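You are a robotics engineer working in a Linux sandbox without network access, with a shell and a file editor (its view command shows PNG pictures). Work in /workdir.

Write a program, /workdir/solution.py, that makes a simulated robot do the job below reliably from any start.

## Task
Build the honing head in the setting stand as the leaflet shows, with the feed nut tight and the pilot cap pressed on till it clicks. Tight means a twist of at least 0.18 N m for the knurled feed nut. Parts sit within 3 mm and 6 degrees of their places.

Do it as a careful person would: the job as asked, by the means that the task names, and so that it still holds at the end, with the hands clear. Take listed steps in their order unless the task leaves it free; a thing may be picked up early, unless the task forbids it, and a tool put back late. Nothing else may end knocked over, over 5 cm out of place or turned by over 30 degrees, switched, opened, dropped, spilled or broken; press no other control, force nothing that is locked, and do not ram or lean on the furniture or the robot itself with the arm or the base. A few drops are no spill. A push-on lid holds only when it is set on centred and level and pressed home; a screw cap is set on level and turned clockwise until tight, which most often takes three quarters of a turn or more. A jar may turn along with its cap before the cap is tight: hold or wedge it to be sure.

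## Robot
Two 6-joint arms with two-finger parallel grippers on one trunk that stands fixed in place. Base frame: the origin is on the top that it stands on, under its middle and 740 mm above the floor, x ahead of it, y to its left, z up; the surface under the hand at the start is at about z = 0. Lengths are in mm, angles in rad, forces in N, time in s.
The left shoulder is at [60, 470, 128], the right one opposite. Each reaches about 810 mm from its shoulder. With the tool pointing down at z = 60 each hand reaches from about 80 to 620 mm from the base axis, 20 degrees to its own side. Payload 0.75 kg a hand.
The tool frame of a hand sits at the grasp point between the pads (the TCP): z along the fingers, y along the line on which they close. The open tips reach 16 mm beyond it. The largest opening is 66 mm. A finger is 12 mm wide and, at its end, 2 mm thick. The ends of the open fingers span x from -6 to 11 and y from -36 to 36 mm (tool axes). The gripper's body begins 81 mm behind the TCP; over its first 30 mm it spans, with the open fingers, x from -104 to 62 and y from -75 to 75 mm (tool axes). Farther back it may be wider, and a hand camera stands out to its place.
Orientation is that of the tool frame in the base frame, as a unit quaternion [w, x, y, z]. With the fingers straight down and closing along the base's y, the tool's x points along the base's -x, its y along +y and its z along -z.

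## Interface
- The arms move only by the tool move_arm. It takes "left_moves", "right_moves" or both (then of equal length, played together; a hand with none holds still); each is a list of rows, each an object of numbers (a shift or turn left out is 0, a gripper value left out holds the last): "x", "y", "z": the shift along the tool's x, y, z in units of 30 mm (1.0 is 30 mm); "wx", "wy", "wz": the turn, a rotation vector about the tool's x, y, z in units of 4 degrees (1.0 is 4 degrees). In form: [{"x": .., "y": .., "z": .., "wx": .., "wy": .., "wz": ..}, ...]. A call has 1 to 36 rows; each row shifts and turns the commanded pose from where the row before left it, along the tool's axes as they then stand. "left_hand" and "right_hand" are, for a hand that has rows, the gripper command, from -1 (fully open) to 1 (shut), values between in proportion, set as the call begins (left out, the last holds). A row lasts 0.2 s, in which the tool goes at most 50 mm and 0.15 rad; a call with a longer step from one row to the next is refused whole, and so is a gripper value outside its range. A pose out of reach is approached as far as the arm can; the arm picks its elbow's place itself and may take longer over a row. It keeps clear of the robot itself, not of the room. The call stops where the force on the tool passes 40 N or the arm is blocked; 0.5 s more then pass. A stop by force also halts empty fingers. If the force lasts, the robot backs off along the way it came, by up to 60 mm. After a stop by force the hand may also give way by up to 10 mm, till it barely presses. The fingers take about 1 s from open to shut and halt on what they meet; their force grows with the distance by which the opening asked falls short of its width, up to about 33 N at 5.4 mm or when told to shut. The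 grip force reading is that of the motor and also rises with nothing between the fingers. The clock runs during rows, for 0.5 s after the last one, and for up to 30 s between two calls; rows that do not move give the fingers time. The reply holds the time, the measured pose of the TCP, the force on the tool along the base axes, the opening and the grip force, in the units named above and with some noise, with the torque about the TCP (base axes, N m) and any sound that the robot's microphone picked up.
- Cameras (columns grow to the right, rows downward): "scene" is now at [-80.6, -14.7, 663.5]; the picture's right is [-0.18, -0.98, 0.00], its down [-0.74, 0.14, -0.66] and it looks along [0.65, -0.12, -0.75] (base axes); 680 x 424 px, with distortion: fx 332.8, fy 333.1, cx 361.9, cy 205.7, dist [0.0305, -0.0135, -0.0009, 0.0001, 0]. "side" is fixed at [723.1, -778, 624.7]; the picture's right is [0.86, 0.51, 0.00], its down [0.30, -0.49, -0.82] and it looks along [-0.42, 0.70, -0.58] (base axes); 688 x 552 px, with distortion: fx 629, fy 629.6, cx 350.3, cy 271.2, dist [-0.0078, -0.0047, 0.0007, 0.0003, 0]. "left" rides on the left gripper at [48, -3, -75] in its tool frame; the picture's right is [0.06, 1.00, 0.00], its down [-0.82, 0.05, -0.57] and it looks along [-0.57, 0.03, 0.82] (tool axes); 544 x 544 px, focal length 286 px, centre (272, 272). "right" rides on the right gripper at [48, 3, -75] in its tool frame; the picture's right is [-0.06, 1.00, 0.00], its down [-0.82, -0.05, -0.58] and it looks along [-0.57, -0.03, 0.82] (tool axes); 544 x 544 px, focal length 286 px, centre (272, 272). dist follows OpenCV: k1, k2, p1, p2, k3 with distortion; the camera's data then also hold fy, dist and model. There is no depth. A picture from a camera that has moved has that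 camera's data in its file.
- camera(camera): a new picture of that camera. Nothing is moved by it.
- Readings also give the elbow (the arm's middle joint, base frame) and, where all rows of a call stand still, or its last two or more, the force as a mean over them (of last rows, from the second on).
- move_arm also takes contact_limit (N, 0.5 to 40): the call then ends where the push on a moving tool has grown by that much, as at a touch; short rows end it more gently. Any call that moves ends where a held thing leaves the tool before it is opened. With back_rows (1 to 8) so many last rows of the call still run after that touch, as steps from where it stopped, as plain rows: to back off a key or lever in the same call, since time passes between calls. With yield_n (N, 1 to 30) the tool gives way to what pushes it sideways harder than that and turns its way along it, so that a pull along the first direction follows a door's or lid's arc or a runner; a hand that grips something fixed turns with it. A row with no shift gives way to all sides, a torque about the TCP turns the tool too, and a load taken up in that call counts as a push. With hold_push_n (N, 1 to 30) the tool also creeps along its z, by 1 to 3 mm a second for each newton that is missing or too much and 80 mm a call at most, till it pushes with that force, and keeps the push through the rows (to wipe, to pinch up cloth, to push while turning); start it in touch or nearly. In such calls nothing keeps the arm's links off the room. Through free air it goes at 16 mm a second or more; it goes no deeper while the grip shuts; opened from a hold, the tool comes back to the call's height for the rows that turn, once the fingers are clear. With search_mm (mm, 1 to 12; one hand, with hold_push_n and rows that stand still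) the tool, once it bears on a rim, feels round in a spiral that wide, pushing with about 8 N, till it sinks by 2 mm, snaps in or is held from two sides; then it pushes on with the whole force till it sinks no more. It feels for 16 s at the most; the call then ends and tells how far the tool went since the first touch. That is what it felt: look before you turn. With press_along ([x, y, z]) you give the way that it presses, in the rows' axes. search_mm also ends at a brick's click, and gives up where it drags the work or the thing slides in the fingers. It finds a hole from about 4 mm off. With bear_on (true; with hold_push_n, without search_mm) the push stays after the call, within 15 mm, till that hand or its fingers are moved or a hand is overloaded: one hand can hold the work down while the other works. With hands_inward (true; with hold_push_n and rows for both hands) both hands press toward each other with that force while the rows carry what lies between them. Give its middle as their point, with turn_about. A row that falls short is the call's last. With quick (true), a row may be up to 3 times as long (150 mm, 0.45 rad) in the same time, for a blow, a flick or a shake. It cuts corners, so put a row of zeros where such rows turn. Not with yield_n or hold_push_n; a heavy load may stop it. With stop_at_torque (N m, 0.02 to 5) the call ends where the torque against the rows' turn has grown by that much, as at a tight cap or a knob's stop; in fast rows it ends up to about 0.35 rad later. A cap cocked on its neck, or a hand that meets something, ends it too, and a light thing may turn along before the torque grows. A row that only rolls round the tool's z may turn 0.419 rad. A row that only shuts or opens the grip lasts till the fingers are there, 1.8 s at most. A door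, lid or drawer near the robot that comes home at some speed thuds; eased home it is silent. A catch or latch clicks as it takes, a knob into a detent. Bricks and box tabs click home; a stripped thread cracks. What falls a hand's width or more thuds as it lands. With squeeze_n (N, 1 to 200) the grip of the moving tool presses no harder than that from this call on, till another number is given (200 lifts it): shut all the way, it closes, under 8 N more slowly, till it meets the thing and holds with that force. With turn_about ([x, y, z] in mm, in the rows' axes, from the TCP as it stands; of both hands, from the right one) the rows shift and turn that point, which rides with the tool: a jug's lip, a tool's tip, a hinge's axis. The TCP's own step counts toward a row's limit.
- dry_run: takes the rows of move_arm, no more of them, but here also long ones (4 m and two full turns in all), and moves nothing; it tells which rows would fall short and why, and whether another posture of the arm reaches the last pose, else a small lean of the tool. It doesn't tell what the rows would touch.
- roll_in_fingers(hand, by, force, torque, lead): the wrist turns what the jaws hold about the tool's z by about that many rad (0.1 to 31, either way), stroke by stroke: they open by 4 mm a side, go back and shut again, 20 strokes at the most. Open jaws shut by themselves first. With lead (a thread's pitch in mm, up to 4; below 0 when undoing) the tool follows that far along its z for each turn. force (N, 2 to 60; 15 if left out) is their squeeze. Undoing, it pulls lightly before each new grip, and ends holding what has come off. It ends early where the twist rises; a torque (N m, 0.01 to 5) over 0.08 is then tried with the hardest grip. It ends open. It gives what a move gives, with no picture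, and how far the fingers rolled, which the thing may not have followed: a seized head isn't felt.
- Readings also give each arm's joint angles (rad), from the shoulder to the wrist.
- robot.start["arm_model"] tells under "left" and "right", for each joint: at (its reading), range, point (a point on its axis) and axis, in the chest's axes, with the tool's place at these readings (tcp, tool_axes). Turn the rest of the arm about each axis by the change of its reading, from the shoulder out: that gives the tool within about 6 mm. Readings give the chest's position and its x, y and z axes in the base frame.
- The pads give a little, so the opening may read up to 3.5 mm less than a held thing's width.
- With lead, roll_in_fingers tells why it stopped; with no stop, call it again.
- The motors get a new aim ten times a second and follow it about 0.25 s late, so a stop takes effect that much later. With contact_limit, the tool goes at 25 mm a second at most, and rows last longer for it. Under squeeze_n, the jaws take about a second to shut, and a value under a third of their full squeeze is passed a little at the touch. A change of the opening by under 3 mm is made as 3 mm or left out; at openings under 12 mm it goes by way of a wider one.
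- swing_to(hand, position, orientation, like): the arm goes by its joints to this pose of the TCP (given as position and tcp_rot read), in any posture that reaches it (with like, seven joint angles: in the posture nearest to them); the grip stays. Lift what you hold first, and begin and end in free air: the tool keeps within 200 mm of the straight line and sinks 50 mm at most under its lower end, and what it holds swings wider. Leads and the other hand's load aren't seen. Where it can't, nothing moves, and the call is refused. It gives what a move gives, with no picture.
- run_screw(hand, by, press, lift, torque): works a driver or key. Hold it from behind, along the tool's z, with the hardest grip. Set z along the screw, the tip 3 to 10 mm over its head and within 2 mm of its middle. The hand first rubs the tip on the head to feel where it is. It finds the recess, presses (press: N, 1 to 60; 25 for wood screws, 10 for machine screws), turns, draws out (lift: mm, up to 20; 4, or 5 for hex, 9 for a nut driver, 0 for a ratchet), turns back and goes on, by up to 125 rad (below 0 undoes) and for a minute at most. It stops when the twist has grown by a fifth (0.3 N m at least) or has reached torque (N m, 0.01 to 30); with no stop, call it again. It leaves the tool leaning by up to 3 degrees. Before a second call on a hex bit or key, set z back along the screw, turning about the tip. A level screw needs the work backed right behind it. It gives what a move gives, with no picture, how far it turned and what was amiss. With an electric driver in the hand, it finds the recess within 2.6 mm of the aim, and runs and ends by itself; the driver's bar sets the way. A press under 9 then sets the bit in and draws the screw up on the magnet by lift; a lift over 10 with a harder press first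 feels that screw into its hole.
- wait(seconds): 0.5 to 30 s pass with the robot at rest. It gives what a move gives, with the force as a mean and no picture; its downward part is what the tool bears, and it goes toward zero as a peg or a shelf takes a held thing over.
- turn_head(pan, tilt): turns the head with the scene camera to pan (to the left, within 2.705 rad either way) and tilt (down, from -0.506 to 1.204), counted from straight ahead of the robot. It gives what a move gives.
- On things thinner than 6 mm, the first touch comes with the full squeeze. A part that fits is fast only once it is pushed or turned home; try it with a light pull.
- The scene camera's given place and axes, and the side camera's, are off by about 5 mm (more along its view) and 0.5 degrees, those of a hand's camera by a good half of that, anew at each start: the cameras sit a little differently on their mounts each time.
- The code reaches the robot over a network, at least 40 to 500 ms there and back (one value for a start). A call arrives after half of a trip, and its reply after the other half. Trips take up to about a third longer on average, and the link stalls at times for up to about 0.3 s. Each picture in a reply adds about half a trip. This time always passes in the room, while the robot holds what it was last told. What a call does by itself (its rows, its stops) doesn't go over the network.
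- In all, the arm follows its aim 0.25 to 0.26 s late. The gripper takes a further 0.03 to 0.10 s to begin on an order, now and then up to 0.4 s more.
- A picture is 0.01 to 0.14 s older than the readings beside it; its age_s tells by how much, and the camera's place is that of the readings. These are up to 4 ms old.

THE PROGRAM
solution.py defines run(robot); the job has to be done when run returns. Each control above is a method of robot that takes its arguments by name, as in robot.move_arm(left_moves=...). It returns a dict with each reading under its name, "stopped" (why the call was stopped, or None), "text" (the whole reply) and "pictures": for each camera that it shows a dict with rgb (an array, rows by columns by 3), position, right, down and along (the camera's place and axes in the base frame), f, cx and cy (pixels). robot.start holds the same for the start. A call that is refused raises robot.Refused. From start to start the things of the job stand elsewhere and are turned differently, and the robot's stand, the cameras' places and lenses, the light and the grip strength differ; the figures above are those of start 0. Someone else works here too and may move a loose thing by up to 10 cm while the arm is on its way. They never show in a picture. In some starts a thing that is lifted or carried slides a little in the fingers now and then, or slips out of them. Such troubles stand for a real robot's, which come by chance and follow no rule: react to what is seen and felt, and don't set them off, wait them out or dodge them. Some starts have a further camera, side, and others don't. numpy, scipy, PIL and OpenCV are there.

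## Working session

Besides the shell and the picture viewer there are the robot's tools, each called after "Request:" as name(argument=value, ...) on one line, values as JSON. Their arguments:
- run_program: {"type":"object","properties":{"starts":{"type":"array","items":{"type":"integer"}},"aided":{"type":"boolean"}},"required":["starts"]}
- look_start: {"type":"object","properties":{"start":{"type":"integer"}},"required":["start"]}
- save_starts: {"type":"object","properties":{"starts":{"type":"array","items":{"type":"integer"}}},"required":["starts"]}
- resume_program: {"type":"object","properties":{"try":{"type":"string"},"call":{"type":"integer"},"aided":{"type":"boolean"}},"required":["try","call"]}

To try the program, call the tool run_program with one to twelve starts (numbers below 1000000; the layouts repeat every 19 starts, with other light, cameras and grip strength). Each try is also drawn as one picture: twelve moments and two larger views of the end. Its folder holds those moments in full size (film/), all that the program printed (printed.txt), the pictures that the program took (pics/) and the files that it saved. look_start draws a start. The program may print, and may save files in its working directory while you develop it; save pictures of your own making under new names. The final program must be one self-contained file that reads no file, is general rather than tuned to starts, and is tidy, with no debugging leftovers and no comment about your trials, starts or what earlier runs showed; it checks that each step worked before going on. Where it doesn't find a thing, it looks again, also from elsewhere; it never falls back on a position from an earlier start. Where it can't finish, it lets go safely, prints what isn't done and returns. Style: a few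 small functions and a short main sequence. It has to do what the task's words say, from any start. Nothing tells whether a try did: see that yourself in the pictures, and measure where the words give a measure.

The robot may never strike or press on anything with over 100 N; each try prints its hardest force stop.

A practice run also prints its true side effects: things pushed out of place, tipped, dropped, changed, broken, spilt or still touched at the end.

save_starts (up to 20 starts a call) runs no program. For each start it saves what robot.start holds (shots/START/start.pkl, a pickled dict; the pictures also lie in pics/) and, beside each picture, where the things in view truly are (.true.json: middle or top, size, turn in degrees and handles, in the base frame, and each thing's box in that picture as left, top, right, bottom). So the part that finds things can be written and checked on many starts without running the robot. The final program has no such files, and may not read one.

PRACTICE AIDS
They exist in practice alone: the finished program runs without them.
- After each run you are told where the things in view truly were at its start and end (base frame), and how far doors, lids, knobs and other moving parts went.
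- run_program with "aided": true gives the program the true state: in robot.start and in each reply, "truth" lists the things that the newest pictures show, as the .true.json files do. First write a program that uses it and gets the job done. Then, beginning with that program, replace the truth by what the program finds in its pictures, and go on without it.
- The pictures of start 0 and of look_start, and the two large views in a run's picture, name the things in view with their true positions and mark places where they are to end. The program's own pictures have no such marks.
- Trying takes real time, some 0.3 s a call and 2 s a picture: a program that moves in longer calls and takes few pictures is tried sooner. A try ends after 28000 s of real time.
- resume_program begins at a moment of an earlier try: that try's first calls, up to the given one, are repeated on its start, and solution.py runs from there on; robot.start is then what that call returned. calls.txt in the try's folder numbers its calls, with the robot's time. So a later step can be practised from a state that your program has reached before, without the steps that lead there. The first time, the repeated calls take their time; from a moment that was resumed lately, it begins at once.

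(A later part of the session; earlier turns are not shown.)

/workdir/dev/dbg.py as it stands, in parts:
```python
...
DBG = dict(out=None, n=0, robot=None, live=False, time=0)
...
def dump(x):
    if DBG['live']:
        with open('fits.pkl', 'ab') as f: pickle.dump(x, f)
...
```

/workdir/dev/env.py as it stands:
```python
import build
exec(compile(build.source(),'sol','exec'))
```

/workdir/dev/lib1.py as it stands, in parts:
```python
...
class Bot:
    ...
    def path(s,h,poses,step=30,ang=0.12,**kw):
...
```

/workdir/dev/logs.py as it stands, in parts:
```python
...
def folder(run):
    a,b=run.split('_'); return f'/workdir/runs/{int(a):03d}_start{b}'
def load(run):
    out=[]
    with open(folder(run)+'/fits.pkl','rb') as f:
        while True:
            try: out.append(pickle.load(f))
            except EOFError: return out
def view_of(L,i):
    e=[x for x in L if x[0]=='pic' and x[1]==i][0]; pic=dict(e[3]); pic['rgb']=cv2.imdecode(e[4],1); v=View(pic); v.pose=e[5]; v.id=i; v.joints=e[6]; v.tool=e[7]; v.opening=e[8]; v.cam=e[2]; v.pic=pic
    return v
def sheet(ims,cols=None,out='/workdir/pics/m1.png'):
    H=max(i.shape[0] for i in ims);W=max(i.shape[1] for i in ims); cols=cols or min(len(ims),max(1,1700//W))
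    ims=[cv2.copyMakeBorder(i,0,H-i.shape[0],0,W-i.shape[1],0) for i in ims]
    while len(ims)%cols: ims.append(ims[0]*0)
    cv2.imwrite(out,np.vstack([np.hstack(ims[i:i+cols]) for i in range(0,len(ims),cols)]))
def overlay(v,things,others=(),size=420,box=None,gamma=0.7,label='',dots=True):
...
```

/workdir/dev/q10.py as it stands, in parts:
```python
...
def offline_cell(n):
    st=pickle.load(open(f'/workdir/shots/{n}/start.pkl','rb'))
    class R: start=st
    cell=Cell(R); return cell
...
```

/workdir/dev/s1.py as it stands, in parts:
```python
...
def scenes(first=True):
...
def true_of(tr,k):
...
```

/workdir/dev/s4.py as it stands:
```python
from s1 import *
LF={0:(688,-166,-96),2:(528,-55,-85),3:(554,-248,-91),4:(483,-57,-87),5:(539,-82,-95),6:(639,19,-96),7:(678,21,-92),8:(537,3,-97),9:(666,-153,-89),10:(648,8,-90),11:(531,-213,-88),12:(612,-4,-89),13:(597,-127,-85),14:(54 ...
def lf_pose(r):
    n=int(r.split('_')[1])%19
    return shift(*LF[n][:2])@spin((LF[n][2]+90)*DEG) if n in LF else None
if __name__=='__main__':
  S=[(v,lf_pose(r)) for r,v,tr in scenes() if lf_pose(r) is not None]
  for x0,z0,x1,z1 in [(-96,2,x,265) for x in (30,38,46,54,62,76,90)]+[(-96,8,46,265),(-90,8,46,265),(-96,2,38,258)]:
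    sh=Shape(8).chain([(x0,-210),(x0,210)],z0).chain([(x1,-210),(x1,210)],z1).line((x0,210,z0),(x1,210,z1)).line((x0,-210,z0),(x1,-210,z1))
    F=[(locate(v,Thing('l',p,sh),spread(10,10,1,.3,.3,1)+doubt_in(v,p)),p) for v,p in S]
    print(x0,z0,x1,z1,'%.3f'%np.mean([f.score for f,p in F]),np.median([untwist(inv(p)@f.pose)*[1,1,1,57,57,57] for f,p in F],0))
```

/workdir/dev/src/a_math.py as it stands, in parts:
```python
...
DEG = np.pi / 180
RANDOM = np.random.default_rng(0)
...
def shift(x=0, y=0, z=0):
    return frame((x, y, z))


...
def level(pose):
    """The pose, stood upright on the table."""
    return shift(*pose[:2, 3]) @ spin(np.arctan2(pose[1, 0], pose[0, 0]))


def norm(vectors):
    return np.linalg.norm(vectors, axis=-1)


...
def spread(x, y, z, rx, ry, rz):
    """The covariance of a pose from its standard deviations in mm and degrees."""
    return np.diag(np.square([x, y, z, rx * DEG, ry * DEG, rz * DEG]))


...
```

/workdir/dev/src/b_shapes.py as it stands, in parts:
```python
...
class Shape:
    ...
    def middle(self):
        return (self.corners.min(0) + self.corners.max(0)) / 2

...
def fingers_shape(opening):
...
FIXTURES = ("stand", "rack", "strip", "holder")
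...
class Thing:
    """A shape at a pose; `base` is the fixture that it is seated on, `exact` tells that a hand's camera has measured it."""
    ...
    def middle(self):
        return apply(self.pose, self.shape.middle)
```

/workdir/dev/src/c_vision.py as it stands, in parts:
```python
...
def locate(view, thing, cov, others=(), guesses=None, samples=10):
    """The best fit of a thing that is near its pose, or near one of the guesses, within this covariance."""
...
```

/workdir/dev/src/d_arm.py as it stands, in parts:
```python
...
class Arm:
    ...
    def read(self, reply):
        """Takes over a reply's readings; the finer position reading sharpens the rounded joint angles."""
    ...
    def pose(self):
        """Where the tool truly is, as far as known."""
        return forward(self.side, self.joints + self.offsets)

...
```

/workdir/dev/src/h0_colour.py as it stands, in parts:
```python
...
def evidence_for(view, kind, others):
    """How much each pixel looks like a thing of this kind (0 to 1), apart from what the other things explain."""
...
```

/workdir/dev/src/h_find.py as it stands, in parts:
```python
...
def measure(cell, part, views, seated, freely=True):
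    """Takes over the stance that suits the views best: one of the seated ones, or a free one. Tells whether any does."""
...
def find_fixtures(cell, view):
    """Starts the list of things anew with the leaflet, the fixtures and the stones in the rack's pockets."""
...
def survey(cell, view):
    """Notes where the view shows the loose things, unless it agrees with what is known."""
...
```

```bash
cd /workdir/dev; cat > u3.py <<'E'
from s1 import *
from s4 import lf_pose
from q10 import offline_cell
for r,v,tr in scenes():
    t0=time.process_time(); cell=offline_cell(0)
    find_fixtures(cell,v); t1=time.process_time(); survey(cell,v); T=cell.things
    off=(T['stand'].middle-true_of(tr,'stand'))[:2]
    s='%-6s off%4d%4d'%(r,*off)
    for k in ('rack','strip','holder'):
        s+='|%s%3d%3d%3d'%(k[:2],*((T[k].middle-true_of(tr,k))[:2]-off),np.arctan2(T[k].pose[1,0],T[k].pose[0,0])/DEG)
    for k in LOOSE:
        s+='|%s%4.0f%s'%(k[:3],norm((T[k].middle-true_of(tr,k))[:2]-off),'L' if T[k].pose[2,2]<0.5 else ' ')
    print(s,'%.1f %.1f'%(t1-t0,time.process_time()-t1))
E
cat > u4.py <<'E'
from logs import *
from q10 import offline_cell
import re,os,env
if not os.path.exists('exams.pkl'):
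    out=[]
    for r in ['21_0']+['22_%d'%s for s in (5,10,17,1,11,13,16,14,4)]:
        L=load(r); lines=open(folder(r)+'/log.txt').read().split('\n'); n={}
        for i,l in enumerate(lines):
            if l.startswith('examined'):
                k=l.split()[1]; n[k]=n.get(k,0)+1
                if n[k]>3 or r=='22_4' and k=='spring': continue
                ids=sorted({int(re.search(r'#(\d+)',x).group(1)) for x in lines[i-2:i] if 'fit #' in x})
                if len(ids)<2: continue
                f=[x for x in L if x[0]=='fit' and x[1]==ids[0] and x[2][0]==k][0]
                tr=[x[2] for x in L if x[0]=='true' and x[1] in ids]
                out.append((r,k,[x for x in L if x[0]=='pic' and x[1] in ids],f[2],f[4],l,[t for tt in tr for t in tt if k in t['name']][:1]))
    pickle.dump(out,open('exams.pkl','wb'))
def exam_cases(kinds):
    for r,k,P,part,others,line,tr in pickle.load(open('exams.pkl','rb')):
        if k not in kinds: continue
        views=[view_of(P,p[1]) for p in P]; cell=offline_cell(0)
        cell.things={(o[0] if o[0]!='stone' else 'stone%d'%i):Thing(*o) for i,o in enumerate(others)}
        for v in views:
            v.doubt=spread(.8,.8,.8,.2,.2,.2); v.blockers=[Thing('fingers',v.tool,fingers_shape(round(v.opening,1)))]
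        for f in FIXTURES:
            t=cell.things[f]; t.exact=True
            if f in('strip','holder'):
                fit=max((locate(v,t,spread(10,10,.5,.2,.2,2),cell.others(t),samples=20) for v in views),key=lambda f:f.score*(f.count>80))
                if fit.score>0.4 and fit.count>80: t.pose=level(fit.pose)
        p=cell.things[k]=Thing(*part)
        yield r,k,cell,p,views,line,tr
if __name__=='__main__':
  ims=[]
  for r,k,cell,p,views,line,tr in exam_cases(sys.argv[2:]):
    p.pose=shift(*p.middle[:2]+RANDOM.normal(0,7,2))
    DBG['echo']=False; got=[]
    env.say_stances=lambda part,st: got.append(max(st,key=lambda s:s.score)) if st else None
    if sys.argv[1]=='neg': p.pose=shift(*(55*np.array([np.cos(a:=RANDOM.uniform(0,7)),np.sin(a)])))@p.pose; cell.things['real']=Thing(k,shift(*map(float,line.split('[')[1].split(']')[0].split()))@shift(*-p.shape.middle))
    t0=time.process_time(); ok=measure(cell,p,views,[])
    print('%-5s %-6s %d'%(r,k,ok),' '.join('%.2f(e%.2f c%.2f)'%(s.score,s.detail[:2].mean(),s.detail[2:].mean()) for s in got).ljust(56),p.middle.round(1),'tilt %.0f'%(np.arccos(min(1,p.pose[2,2]))/DEG),[(t['centre'],t['tilt']) for t in tr],'%.1fs'%(time.process_time()-t0))
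    if ok: ims.append(overlay(views[1],[p],cell.others(p),200,label=r))
  if ims: sheet(ims[:40],8,'/workdir/pics/m_%s.png'%sys.argv[1])
E
export OMP_NUM_THREADS=1; python3 u3.py > o1.txt 2>&1 & python3 u4.py pos washer cone body > o2.txt 2>&1; wait; cat o1.txt o2.txt
```

```text
21_0   off  -2   3|ra  0 -1  0|st  1  2  0|ho  7-11  0|cap5531 |spr5213 |con5521 |was5462 |cup5202 |bod   4 |nut5296  1.2 0.5
22_14  off  -8  -1|ra  1  3  0|st  0 -4  0|ho 12 -9  0|cap5104 |spr5210 |con5229 |was5302 |cup5292 |bod   1L|nut5362  1.1 0.6
22_5   off  -7   7|ra  0  0  0|st  0  2  0|ho  9-10  0|cap5368 |spr5356 |con5359 |was5301 |cup5095 |bod   3 |nut5038  1.2 0.6
22_10  off  -6  -2|ra  0  1  0|st  2 -1  0|ho 10 -9  0|cap5198 |spr5410 |con5386 |was5410 |cup5118 |bod   4 |nut5501  1.1 0.5
22_4   off  -6   0|ra  0 -2  0|st  0  3  0|ho  8-11  0|cap5149 |spr5155 |con5054 |was5305 |cup5285 |bod   2 |nut5239  1.2 0.6
22_17  off   2   0|ra  2 -1  0|st -1  0  0|ho 11-12  0|cap5315 |spr5216 |con5086 |was5268 |cup5161 |bod   3 |nut5042  1.2 0.6
22_1   off   5   3|ra  0  1  0|st  3 -1  0|ho 10 -9  0|cap5318 |spr5451 |con5246 |was5370 |cup5234 |bod 580L|nut5386  1.2 0.6
22_11  off   0  14|ra  0  4  0|st  1 -2  0|ho 12 -6  0|cap5153 |spr5199 |con5198 |was5315 |cup5340 |bod   3 |nut5218  1.3 0.6
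22_13  off   6  -5|ra -1  0  0|st  3 -3  0|ho 10 -9  1|cap5269 |spr5208 |con5328 |was5370 |cup5397 |bod   2 |nut5375  1.3 0.6
22_16  off  -6   5|ra  3 -1  0|st -3  2  0|ho 10-13  0|cap5396 |spr5172 |con5273 |was5357 |cup5239 |bod   6 |nut5206  1.2 0.6
23_21  off   3   3|ra  2  2  0|st  0 -1  0|ho 13 -9  0|cap5013 |spr5231 |con5082 |was5315 |cup5203 |bod   4 |nut5368  1.3 0.6
23_22  off   2   0|ra  2  0  0|st -1 -1  0|ho 13-10  0|cap5307 |spr5203 |con5201 |was5371 |cup5312 |bod   3 |nut5196  1.2 0.6
23_25  off   3   2|ra  1  1  0|st  1 -2  0|ho 12-10  0|cap5374 |spr5478 |con5364 |was5418 |cup5332 |bod   2 |nut5266  1.2 0.6
23_26  off -14   1|ra  2  0  0|st -1  0  0|ho 10-11  0|cap5473 |spr5368 |con5294 |was5450 |cup5155 |bod   3 |nut5163  1.2 0.6
23_27  off -10   4|ra  1  1  0|st  0  1  0|ho 10-10  0|cap5375 |spr5071 |con5283 |was5301 |cup5080 |bod 188 |nut4980  1.3 0.6
23_28  off   1   3|ra  4 -1 -1|st -4  2  0|ho 12-12  0|cap5298 |spr5292 |con5356 |was5466 |cup5453 |bod 388L|nut5518  1.3 0.6
23_31  off  -4  -6|ra  0  0  0|st  2 -3  0|ho  8-10  0|cap5235 |spr5324 |con5429 |was5355 |cup5069 |bod   1 |nut5430  1.2 0.6
23_34  off   2   4|ra -2  2  0|st  5 -3  0|ho 10 -7  1|cap5310 |spr5193 |con5155 |was5308 |cup5533 |bod   2 |nut5433  1.3 0.6
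23_37  off  -6   0|ra  1 -1  0|st  0  2  0|ho  9-12  0|cap5221 |spr5320 |con5254 |was5305 |cup5062 |bod   2 |nut5342  1.3 0.6
23_19  off   0   4|ra  2  0  0|st-517521  0|ho 11-10  0|cap5533 |spr5215 |con5523 |was5464 |cup5204 |bod   0 |nut5298  1.3 0.6
21_0  body   1 0.72(e0.54 c0.60) 0.26(e0.20 c0.31)                      [506.8 245.6  78. ] tilt 0 [([505.0, 241.0, 78.0], 0)] 2.7s
21_0  cone   1 0.80(e0.55 c0.83)                                        [527.5 -44.6  25. ] tilt 0 [([523.0, -49.0, 25.0], 0)] 0.2s
21_0  washer 1 0.90(e0.65 c0.82)                                        [ 456.  -396.2   21. ] tilt 0 [([450.0, -400.0, 21.0], 0)] 0.4s
22_5  body   1 0.83(e0.63 c0.67)                                        [309.4 -76.5  78. ] tilt 0 [([307.0, -78.0, 78.0], 0)] 1.2s
22_5  cone   1 0.87(e0.62 c0.81)                                        [371.  -74.4  25. ] tilt 0 [([366.0, -74.0, 25.0], 0)] 0.2s
22_5  washer 1 0.48(e0.34 c0.51) 0.68(e0.53 c0.76)                      [ 305.6 -289.8   15.1] tilt 35 [([301.0, -290.0, 16.0], 37)] 0.9s
22_10 body   1 0.79(e0.65 c0.48)                                        [364.  150.2  77.9] tilt 0 [([362.0, 154.0, 78.0], 0)] 1.1s
22_10 cone   1 0.91(e0.70 c0.73)                                        [ 379.9 -290.9   31. ] tilt 0 [([384.0, -285.0, 31.0], 0)] 0.5s
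22_10 washer 1 0.85(e0.61 c0.80)                                        [ 398.4 -373.8    9. ] tilt 0 [([403.0, -368.0, 9.0], 0)] 0.3s
22_10 washer 1 0.82(e0.58 c0.79)                                        [ 398.7 -373.5    9. ] tilt 0 [([403.0, -368.0, 9.0], 0)] 0.2s
22_10 washer 1 0.84(e0.61 c0.79)                                        [ 398.2 -373.8    9. ] tilt 0 [([402.0, -368.0, 9.0], 0)] 0.2s
22_17 body   1 0.89(e0.69 c0.67)                                        [ 310.9 -171.4   78. ] tilt 0 [([313.0, -173.0, 78.0], 0)] 1.1s
22_17 cone   1 0.92(e0.69 c0.76)                                        [81.5 -4.2 25. ] tilt 0 [([84.0, -5.0, 25.0], 0)] 0.4s
22_17 cone   1 0.15(e0.12 c0.11) 0.82(e0.65 c0.68)                      [ 91.3 -23.2   8.4] tilt 90 [([92.0, -25.0, 8.0], 90)] 1.1s
22_17 cone   1 0.22(e0.17 c0.17) 0.88(e0.68 c0.81)                      [ 89.7 -24.    8.4] tilt 90 [([92.0, -25.0, 8.0], 90)] 1.1s
22_1  body   1 0.82(e0.64 c0.62)                                        [186.4 112.6  77.9] tilt 0 [([193.0, 107.0, 78.0], 0)] 1.1s
22_1  cone   1 0.86(e0.63 c0.78)                                        [ 229.  -246.1   25. ] tilt 0 [([235.0, -248.0, 25.0], 0)] 0.2s
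22_1  washer 1 0.80(e0.56 c0.82)                                        [ 344.4 -397.4   21. ] tilt 0 [([350.0, -400.0, 21.0], 0)] 0.4s
22_11 body   1 0.75(e0.56 c0.64)                                        [  75.7 -141.2   78. ] tilt 0 [([76.0, -140.0, 78.0], 0)] 1.1s
22_11 cone   1 0.87(e0.62 c0.83)                                        [ 188.7 -329.5   25. ] tilt 0 [([188.0, -328.0, 25.0], 0)] 0.2s
22_11 washer 1 0.81(e0.58 c0.77)                                        [ 298.8 -400.7   21. ] tilt 0 [([300.0, -400.0, 21.0], 0)] 0.4s
22_13 body   1 0.77(e0.61 c0.56)                                        [88.  32.9 78. ] tilt 0 [([90.0, 32.0, 78.0], 0)] 1.2s
22_13 cone   1 0.75(e0.51 c0.81)                                        [318.4 -27.   25. ] tilt 0 [([321.0, -28.0, 25.0], 0)] 0.4s
22_13 washer 1 0.57(e0.39 c0.70) 0.77(e0.63 c0.83)                      [ 351.4 -350.3   13.4] tilt 34 [([351.0, -352.0, 15.0], 35)] 0.9s
22_16 body   1 0.72(e0.58 c0.50) 0.24(e0.20 c0.29) 0.34(e0.28 c0.49)    [438.5  21.   78. ] tilt 0 [([433.0, 20.0, 78.0], 0)] 7.9s
22_16 cone   1 0.82(e0.59 c0.80)                                        [ 275.2 -344.1   25. ] tilt 0 [([268.0, -346.0, 25.0], 0)] 0.2s
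22_16 washer 1 0.53(e0.39 c0.47) 0.70(e0.55 c0.77)                      [ 360.1 -333.8   15.8] tilt 35 [([353.0, -334.0, 16.0], 36)] 1.1s
22_14 body   1 0.16(e0.10 c0.19) 0.38(e0.32 c0.34)                      [489.8 127.3  21. ] tilt 90 [([463.0, 124.0, 21.0], 90)] 3.2s
22_14 body   0 0.21(e0.15 c0.20) 0.29(e0.24 c0.30)                      [477.8 128.3  78. ] tilt 0 [([463.0, 124.0, 21.0], 90)] 3.1s
22_14 body   1 0.19(e0.13 c0.19) 0.47(e0.40 c0.37)                      [476.9 128.6  21. ] tilt 90 [([463.0, 124.0, 21.0], 90)] 3.1s
22_4  body   1 0.77(e0.57 c0.66)                                        [ 94.  -13.8  77.9] tilt 0 [([96.0, -14.0, 78.0], 0)] 1.3s
22_4  cone   1 0.78(e0.54 c0.77)                                        [  47.1 -351.5   25. ] tilt 0 [([49.0, -351.0, 25.0], 0)] 0.2s
```

```bash
cd /workdir/dev; sed -i 's/^NOWHERE = .*/NOWHERE = shift(z=5000)/' src/h_find.py; export OMP_NUM_THREADS=1; python3 u3.py > o1.txt 2>&1 & python3 - <<'E'
from u4 import *
ims=[]
for r,k,cell,p,views,line,tr in exam_cases(['body']):
    if r!='22_14': continue
    measure(cell,p,views,[])
    for v in views: ims.append(overlay(v,[p],cell.others(p),544,box=(0,0,544,544),label=r))
    if len(ims)>=4: break
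for v in views: ims.append(np.dstack([(evidence_for(v,'body',cell.others(p))*255).astype(np.uint8)]*3))
sheet(ims,3)
E
wait; cat o1.txt
```

```text
21_0   off  -2   3|ra  0 -1  0|st  1  2  0|ho  7-11  0|cap 538 |spr 358 |con 523 |was 598 |cup 274 |bod 559 |nut 568  1.3 0.1
22_14  off  -8  -1|ra  1  3  0|st  0 -4  0|ho 12 -9  0|cap 325 |spr 368 |con 321 |was 392 |cup 298 |bod 471 |nut 394  1.2 0.1
22_5   off  -7   7|ra  0  0  0|st  0  2  0|ho  9-10  0|cap 410 |spr 357 |con 364 |was 407 |cup 170 |bod 307 |nut 212  1.3 0.1
22_10  off  -6  -2|ra  0  1  0|st  2 -1  0|ho 10 -9  0|cap 360 |spr 451 |con 475 |was 543 |cup 127 |bod 387 |nut 640  1.2 0.1
22_4   off  -6   0|ra  0 -2  0|st  0  3  0|ho  8-11  0|cap 211 |spr 173 |con 354 |was 457 |cup 286 |bod  90 |nut 437  1.2 0.1
22_17  off   2   0|ra  2 -1  0|st -1  0  0|ho 11-12  0|cap 469 |spr 456 |con  87 |was 473 |cup 276 |bod 360 |nut 152  1.3 0.1
22_1   off   5   3|ra  0  1  0|st  3 -1  0|ho 10 -9  0|cap 378 |spr 477 |con 343 |was 533 |cup 555 |bod 227 |nut 387  1.2 0.1
22_11  off   0  14|ra  0  4  0|st  1 -2  0|ho 12 -6  0|cap 204 |spr 251 |con 366 |was 489 |cup 340 |bod 147 |nut 321  1.3 0.1
22_13  off   6  -5|ra -1  0  0|st  3 -3  0|ho 10 -9  1|cap 326 |spr 213 |con 330 |was 506 |cup 410 |bod 101 |nut 414  1.2 0.1
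22_16  off  -6   5|ra  3 -1  0|st -3  2  0|ho 10-13  0|cap 450 |spr 179 |con 430 |was 478 |cup 278 |bod 428 |nut 310  1.2 0.1
23_21  off   3   3|ra  2  2  0|st  0 -1  0|ho 13 -9  0|cap 234 |spr 281 |con 106 |was 461 |cup 391 |bod 330 |nut 455  1.2 0.1
23_22  off   2   0|ra  2  0  0|st -1 -1  0|ho 13-10  0|cap 542 |spr 451 |con 219 |was 571 |cup 315 |bod 327 |nut 244  1.3 0.1
23_25  off   3   2|ra  1  1  0|st  1 -2  0|ho 12-10  0|cap 599 |spr 529 |con 365 |was 567 |cup 380 |bod 264 |nut 372  1.2 0.1
23_26  off -14   1|ra  2  0  0|st -1  0  0|ho 10-11  0|cap 489 |spr 368 |con 365 |was 590 |cup 198 |bod 266 |nut 391  1.3 0.1
23_27  off -10   4|ra  1  1  0|st  0  1  0|ho 10-10  0|cap 429 |spr 196 |con 302 |was 451 |cup 138 |bod 143 |nut  84  1.3 0.1
23_28  off   1   3|ra  4 -1 -1|st -4  2  0|ho 12-12  0|cap 501 |spr 324 |con 555 |was 601 |cup 458 |bod 289 |nut 570  1.3 0.1
23_31  off  -4  -6|ra  0  0  0|st  2 -3  0|ho  8-10  0|cap 347 |spr 384 |con 446 |was 492 |cup 287 |bod 147 |nut 497  1.3 0.1
23_34  off   2   4|ra -2  2  0|st  5 -3  0|ho 10 -7  1|cap 341 |spr 402 |con 171 |was 440 |cup 582 |bod 275 |nut 469  1.3 0.1
23_37  off  -6   0|ra  1 -1  0|st  0  2  0|ho  9-12  0|cap 356 |spr 347 |con 258 |was 457 |cup 176 |bod 279 |nut 346  1.3 0.1
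23_19  off   0   4|ra  2  0  0|st-517521  0|ho 11-10  0|cap 539 |spr 358 |con 524 |was 598 |cup 274 |bod 561 |nut 568  1.2 0.1
```

View /workdir/pics/m1.png

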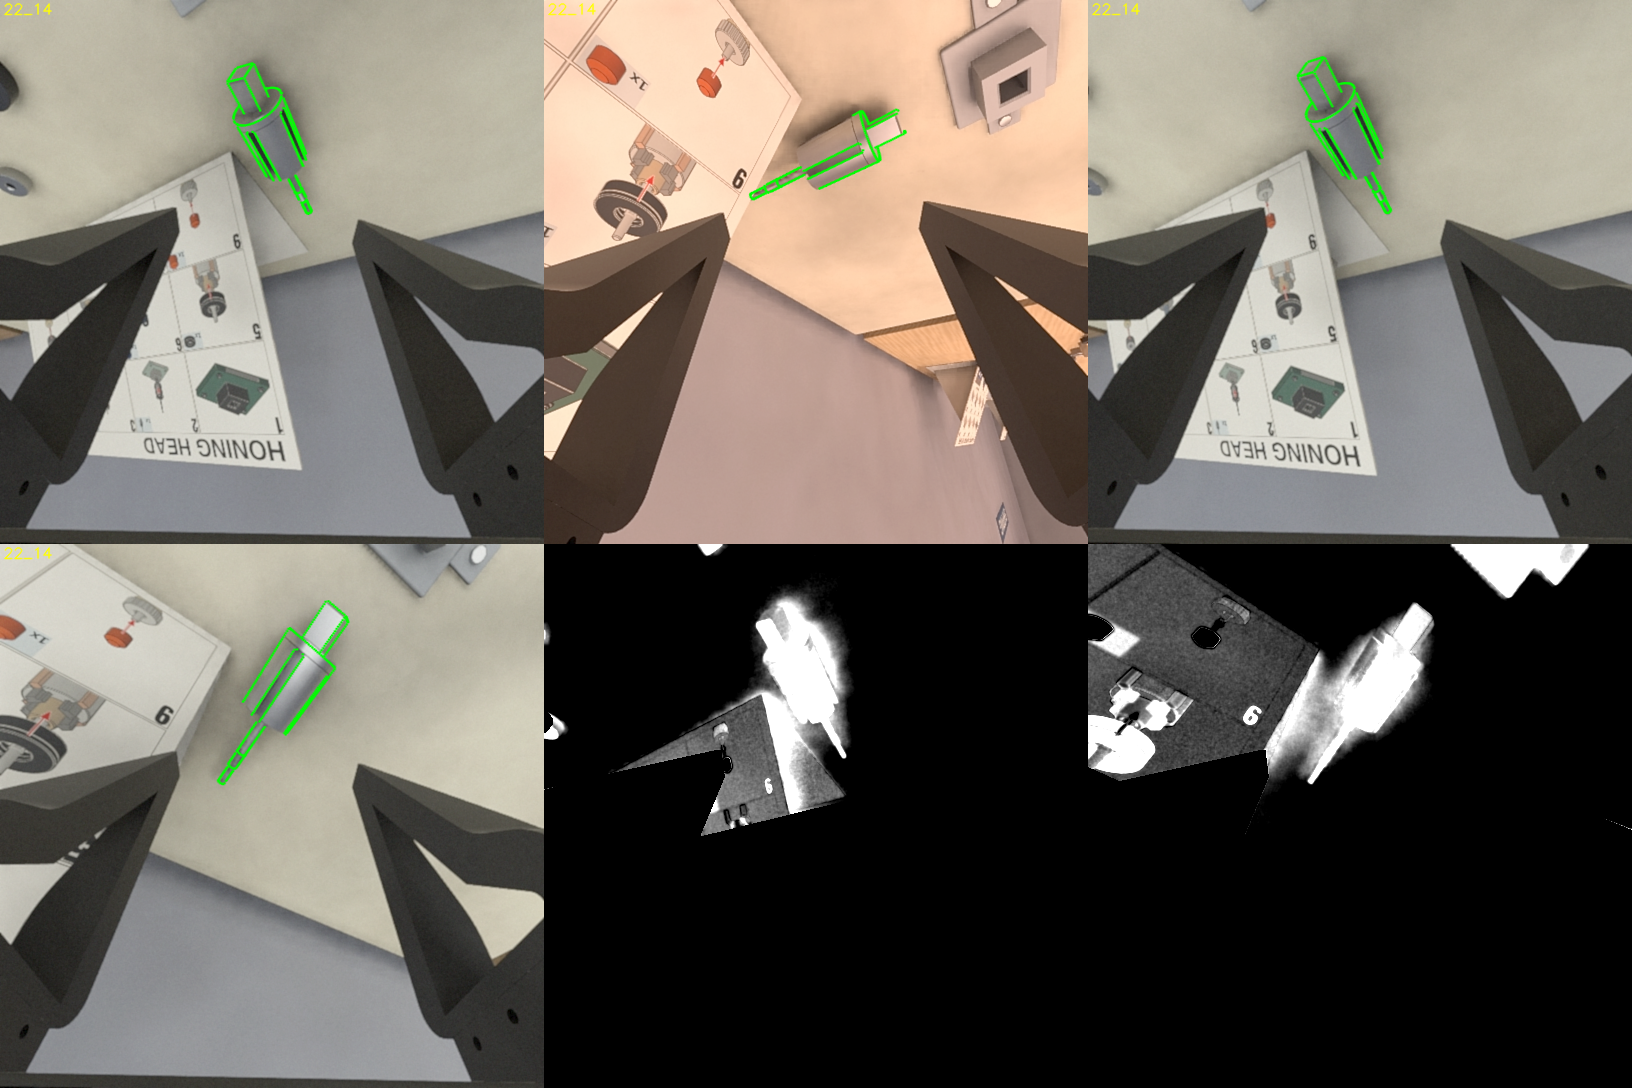

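```bash
cd /workdir/dev; ls; wc -l src/*
```

```text
build.py
c1.py
cols.pkl
crop.py
d1.py
dbg.py
e1.py
e2.py
e3.py
e4.py
e5.py
e6.py
env.py
exams.pkl
g1.py
g2.py
g3.py
g4.py
g5.py
g6.py
geo.py
held.pkl
k1.py
k2.py
k3.py
k4.py
k5.py
kin.py
kin_7_0.pkl
kin_7_12.pkl
lib0.py
lib1.py
logs.py
o1.txt
o2.txt
pnp.py
q1.py
q10.py
q2.py
q3.py
q4.py
q5.py
q6.py
q7.py
q8.py
q9.py
s1.py
s2.py
s3.py
s4.py
scenes.pkl
sheet.py
src
src_021
src_023
t1.py
t2.py
t3.py
t4.py
truthcell.py
u1.py
u2.py
u3.py
u4.py
v1.py
vis.py
x1.py
x2.py
x3.py
x3a.py
x4a.py
x4b.py
x4c.py
x4d.py
x4e.py
x5.py
x6.py
   96 src/a_math.py
  301 src/b_shapes.py
  184 src/c_vision.py
  221 src/d_arm.py
   69 src/e_calib.py
  118 src/f_cell.py
  184 src/g_plan.py
   69 src/h0_colour.py
  225 src/h_find.py
  265 src/i_steps.py
   60 src/j_main.py
 1792 total
```

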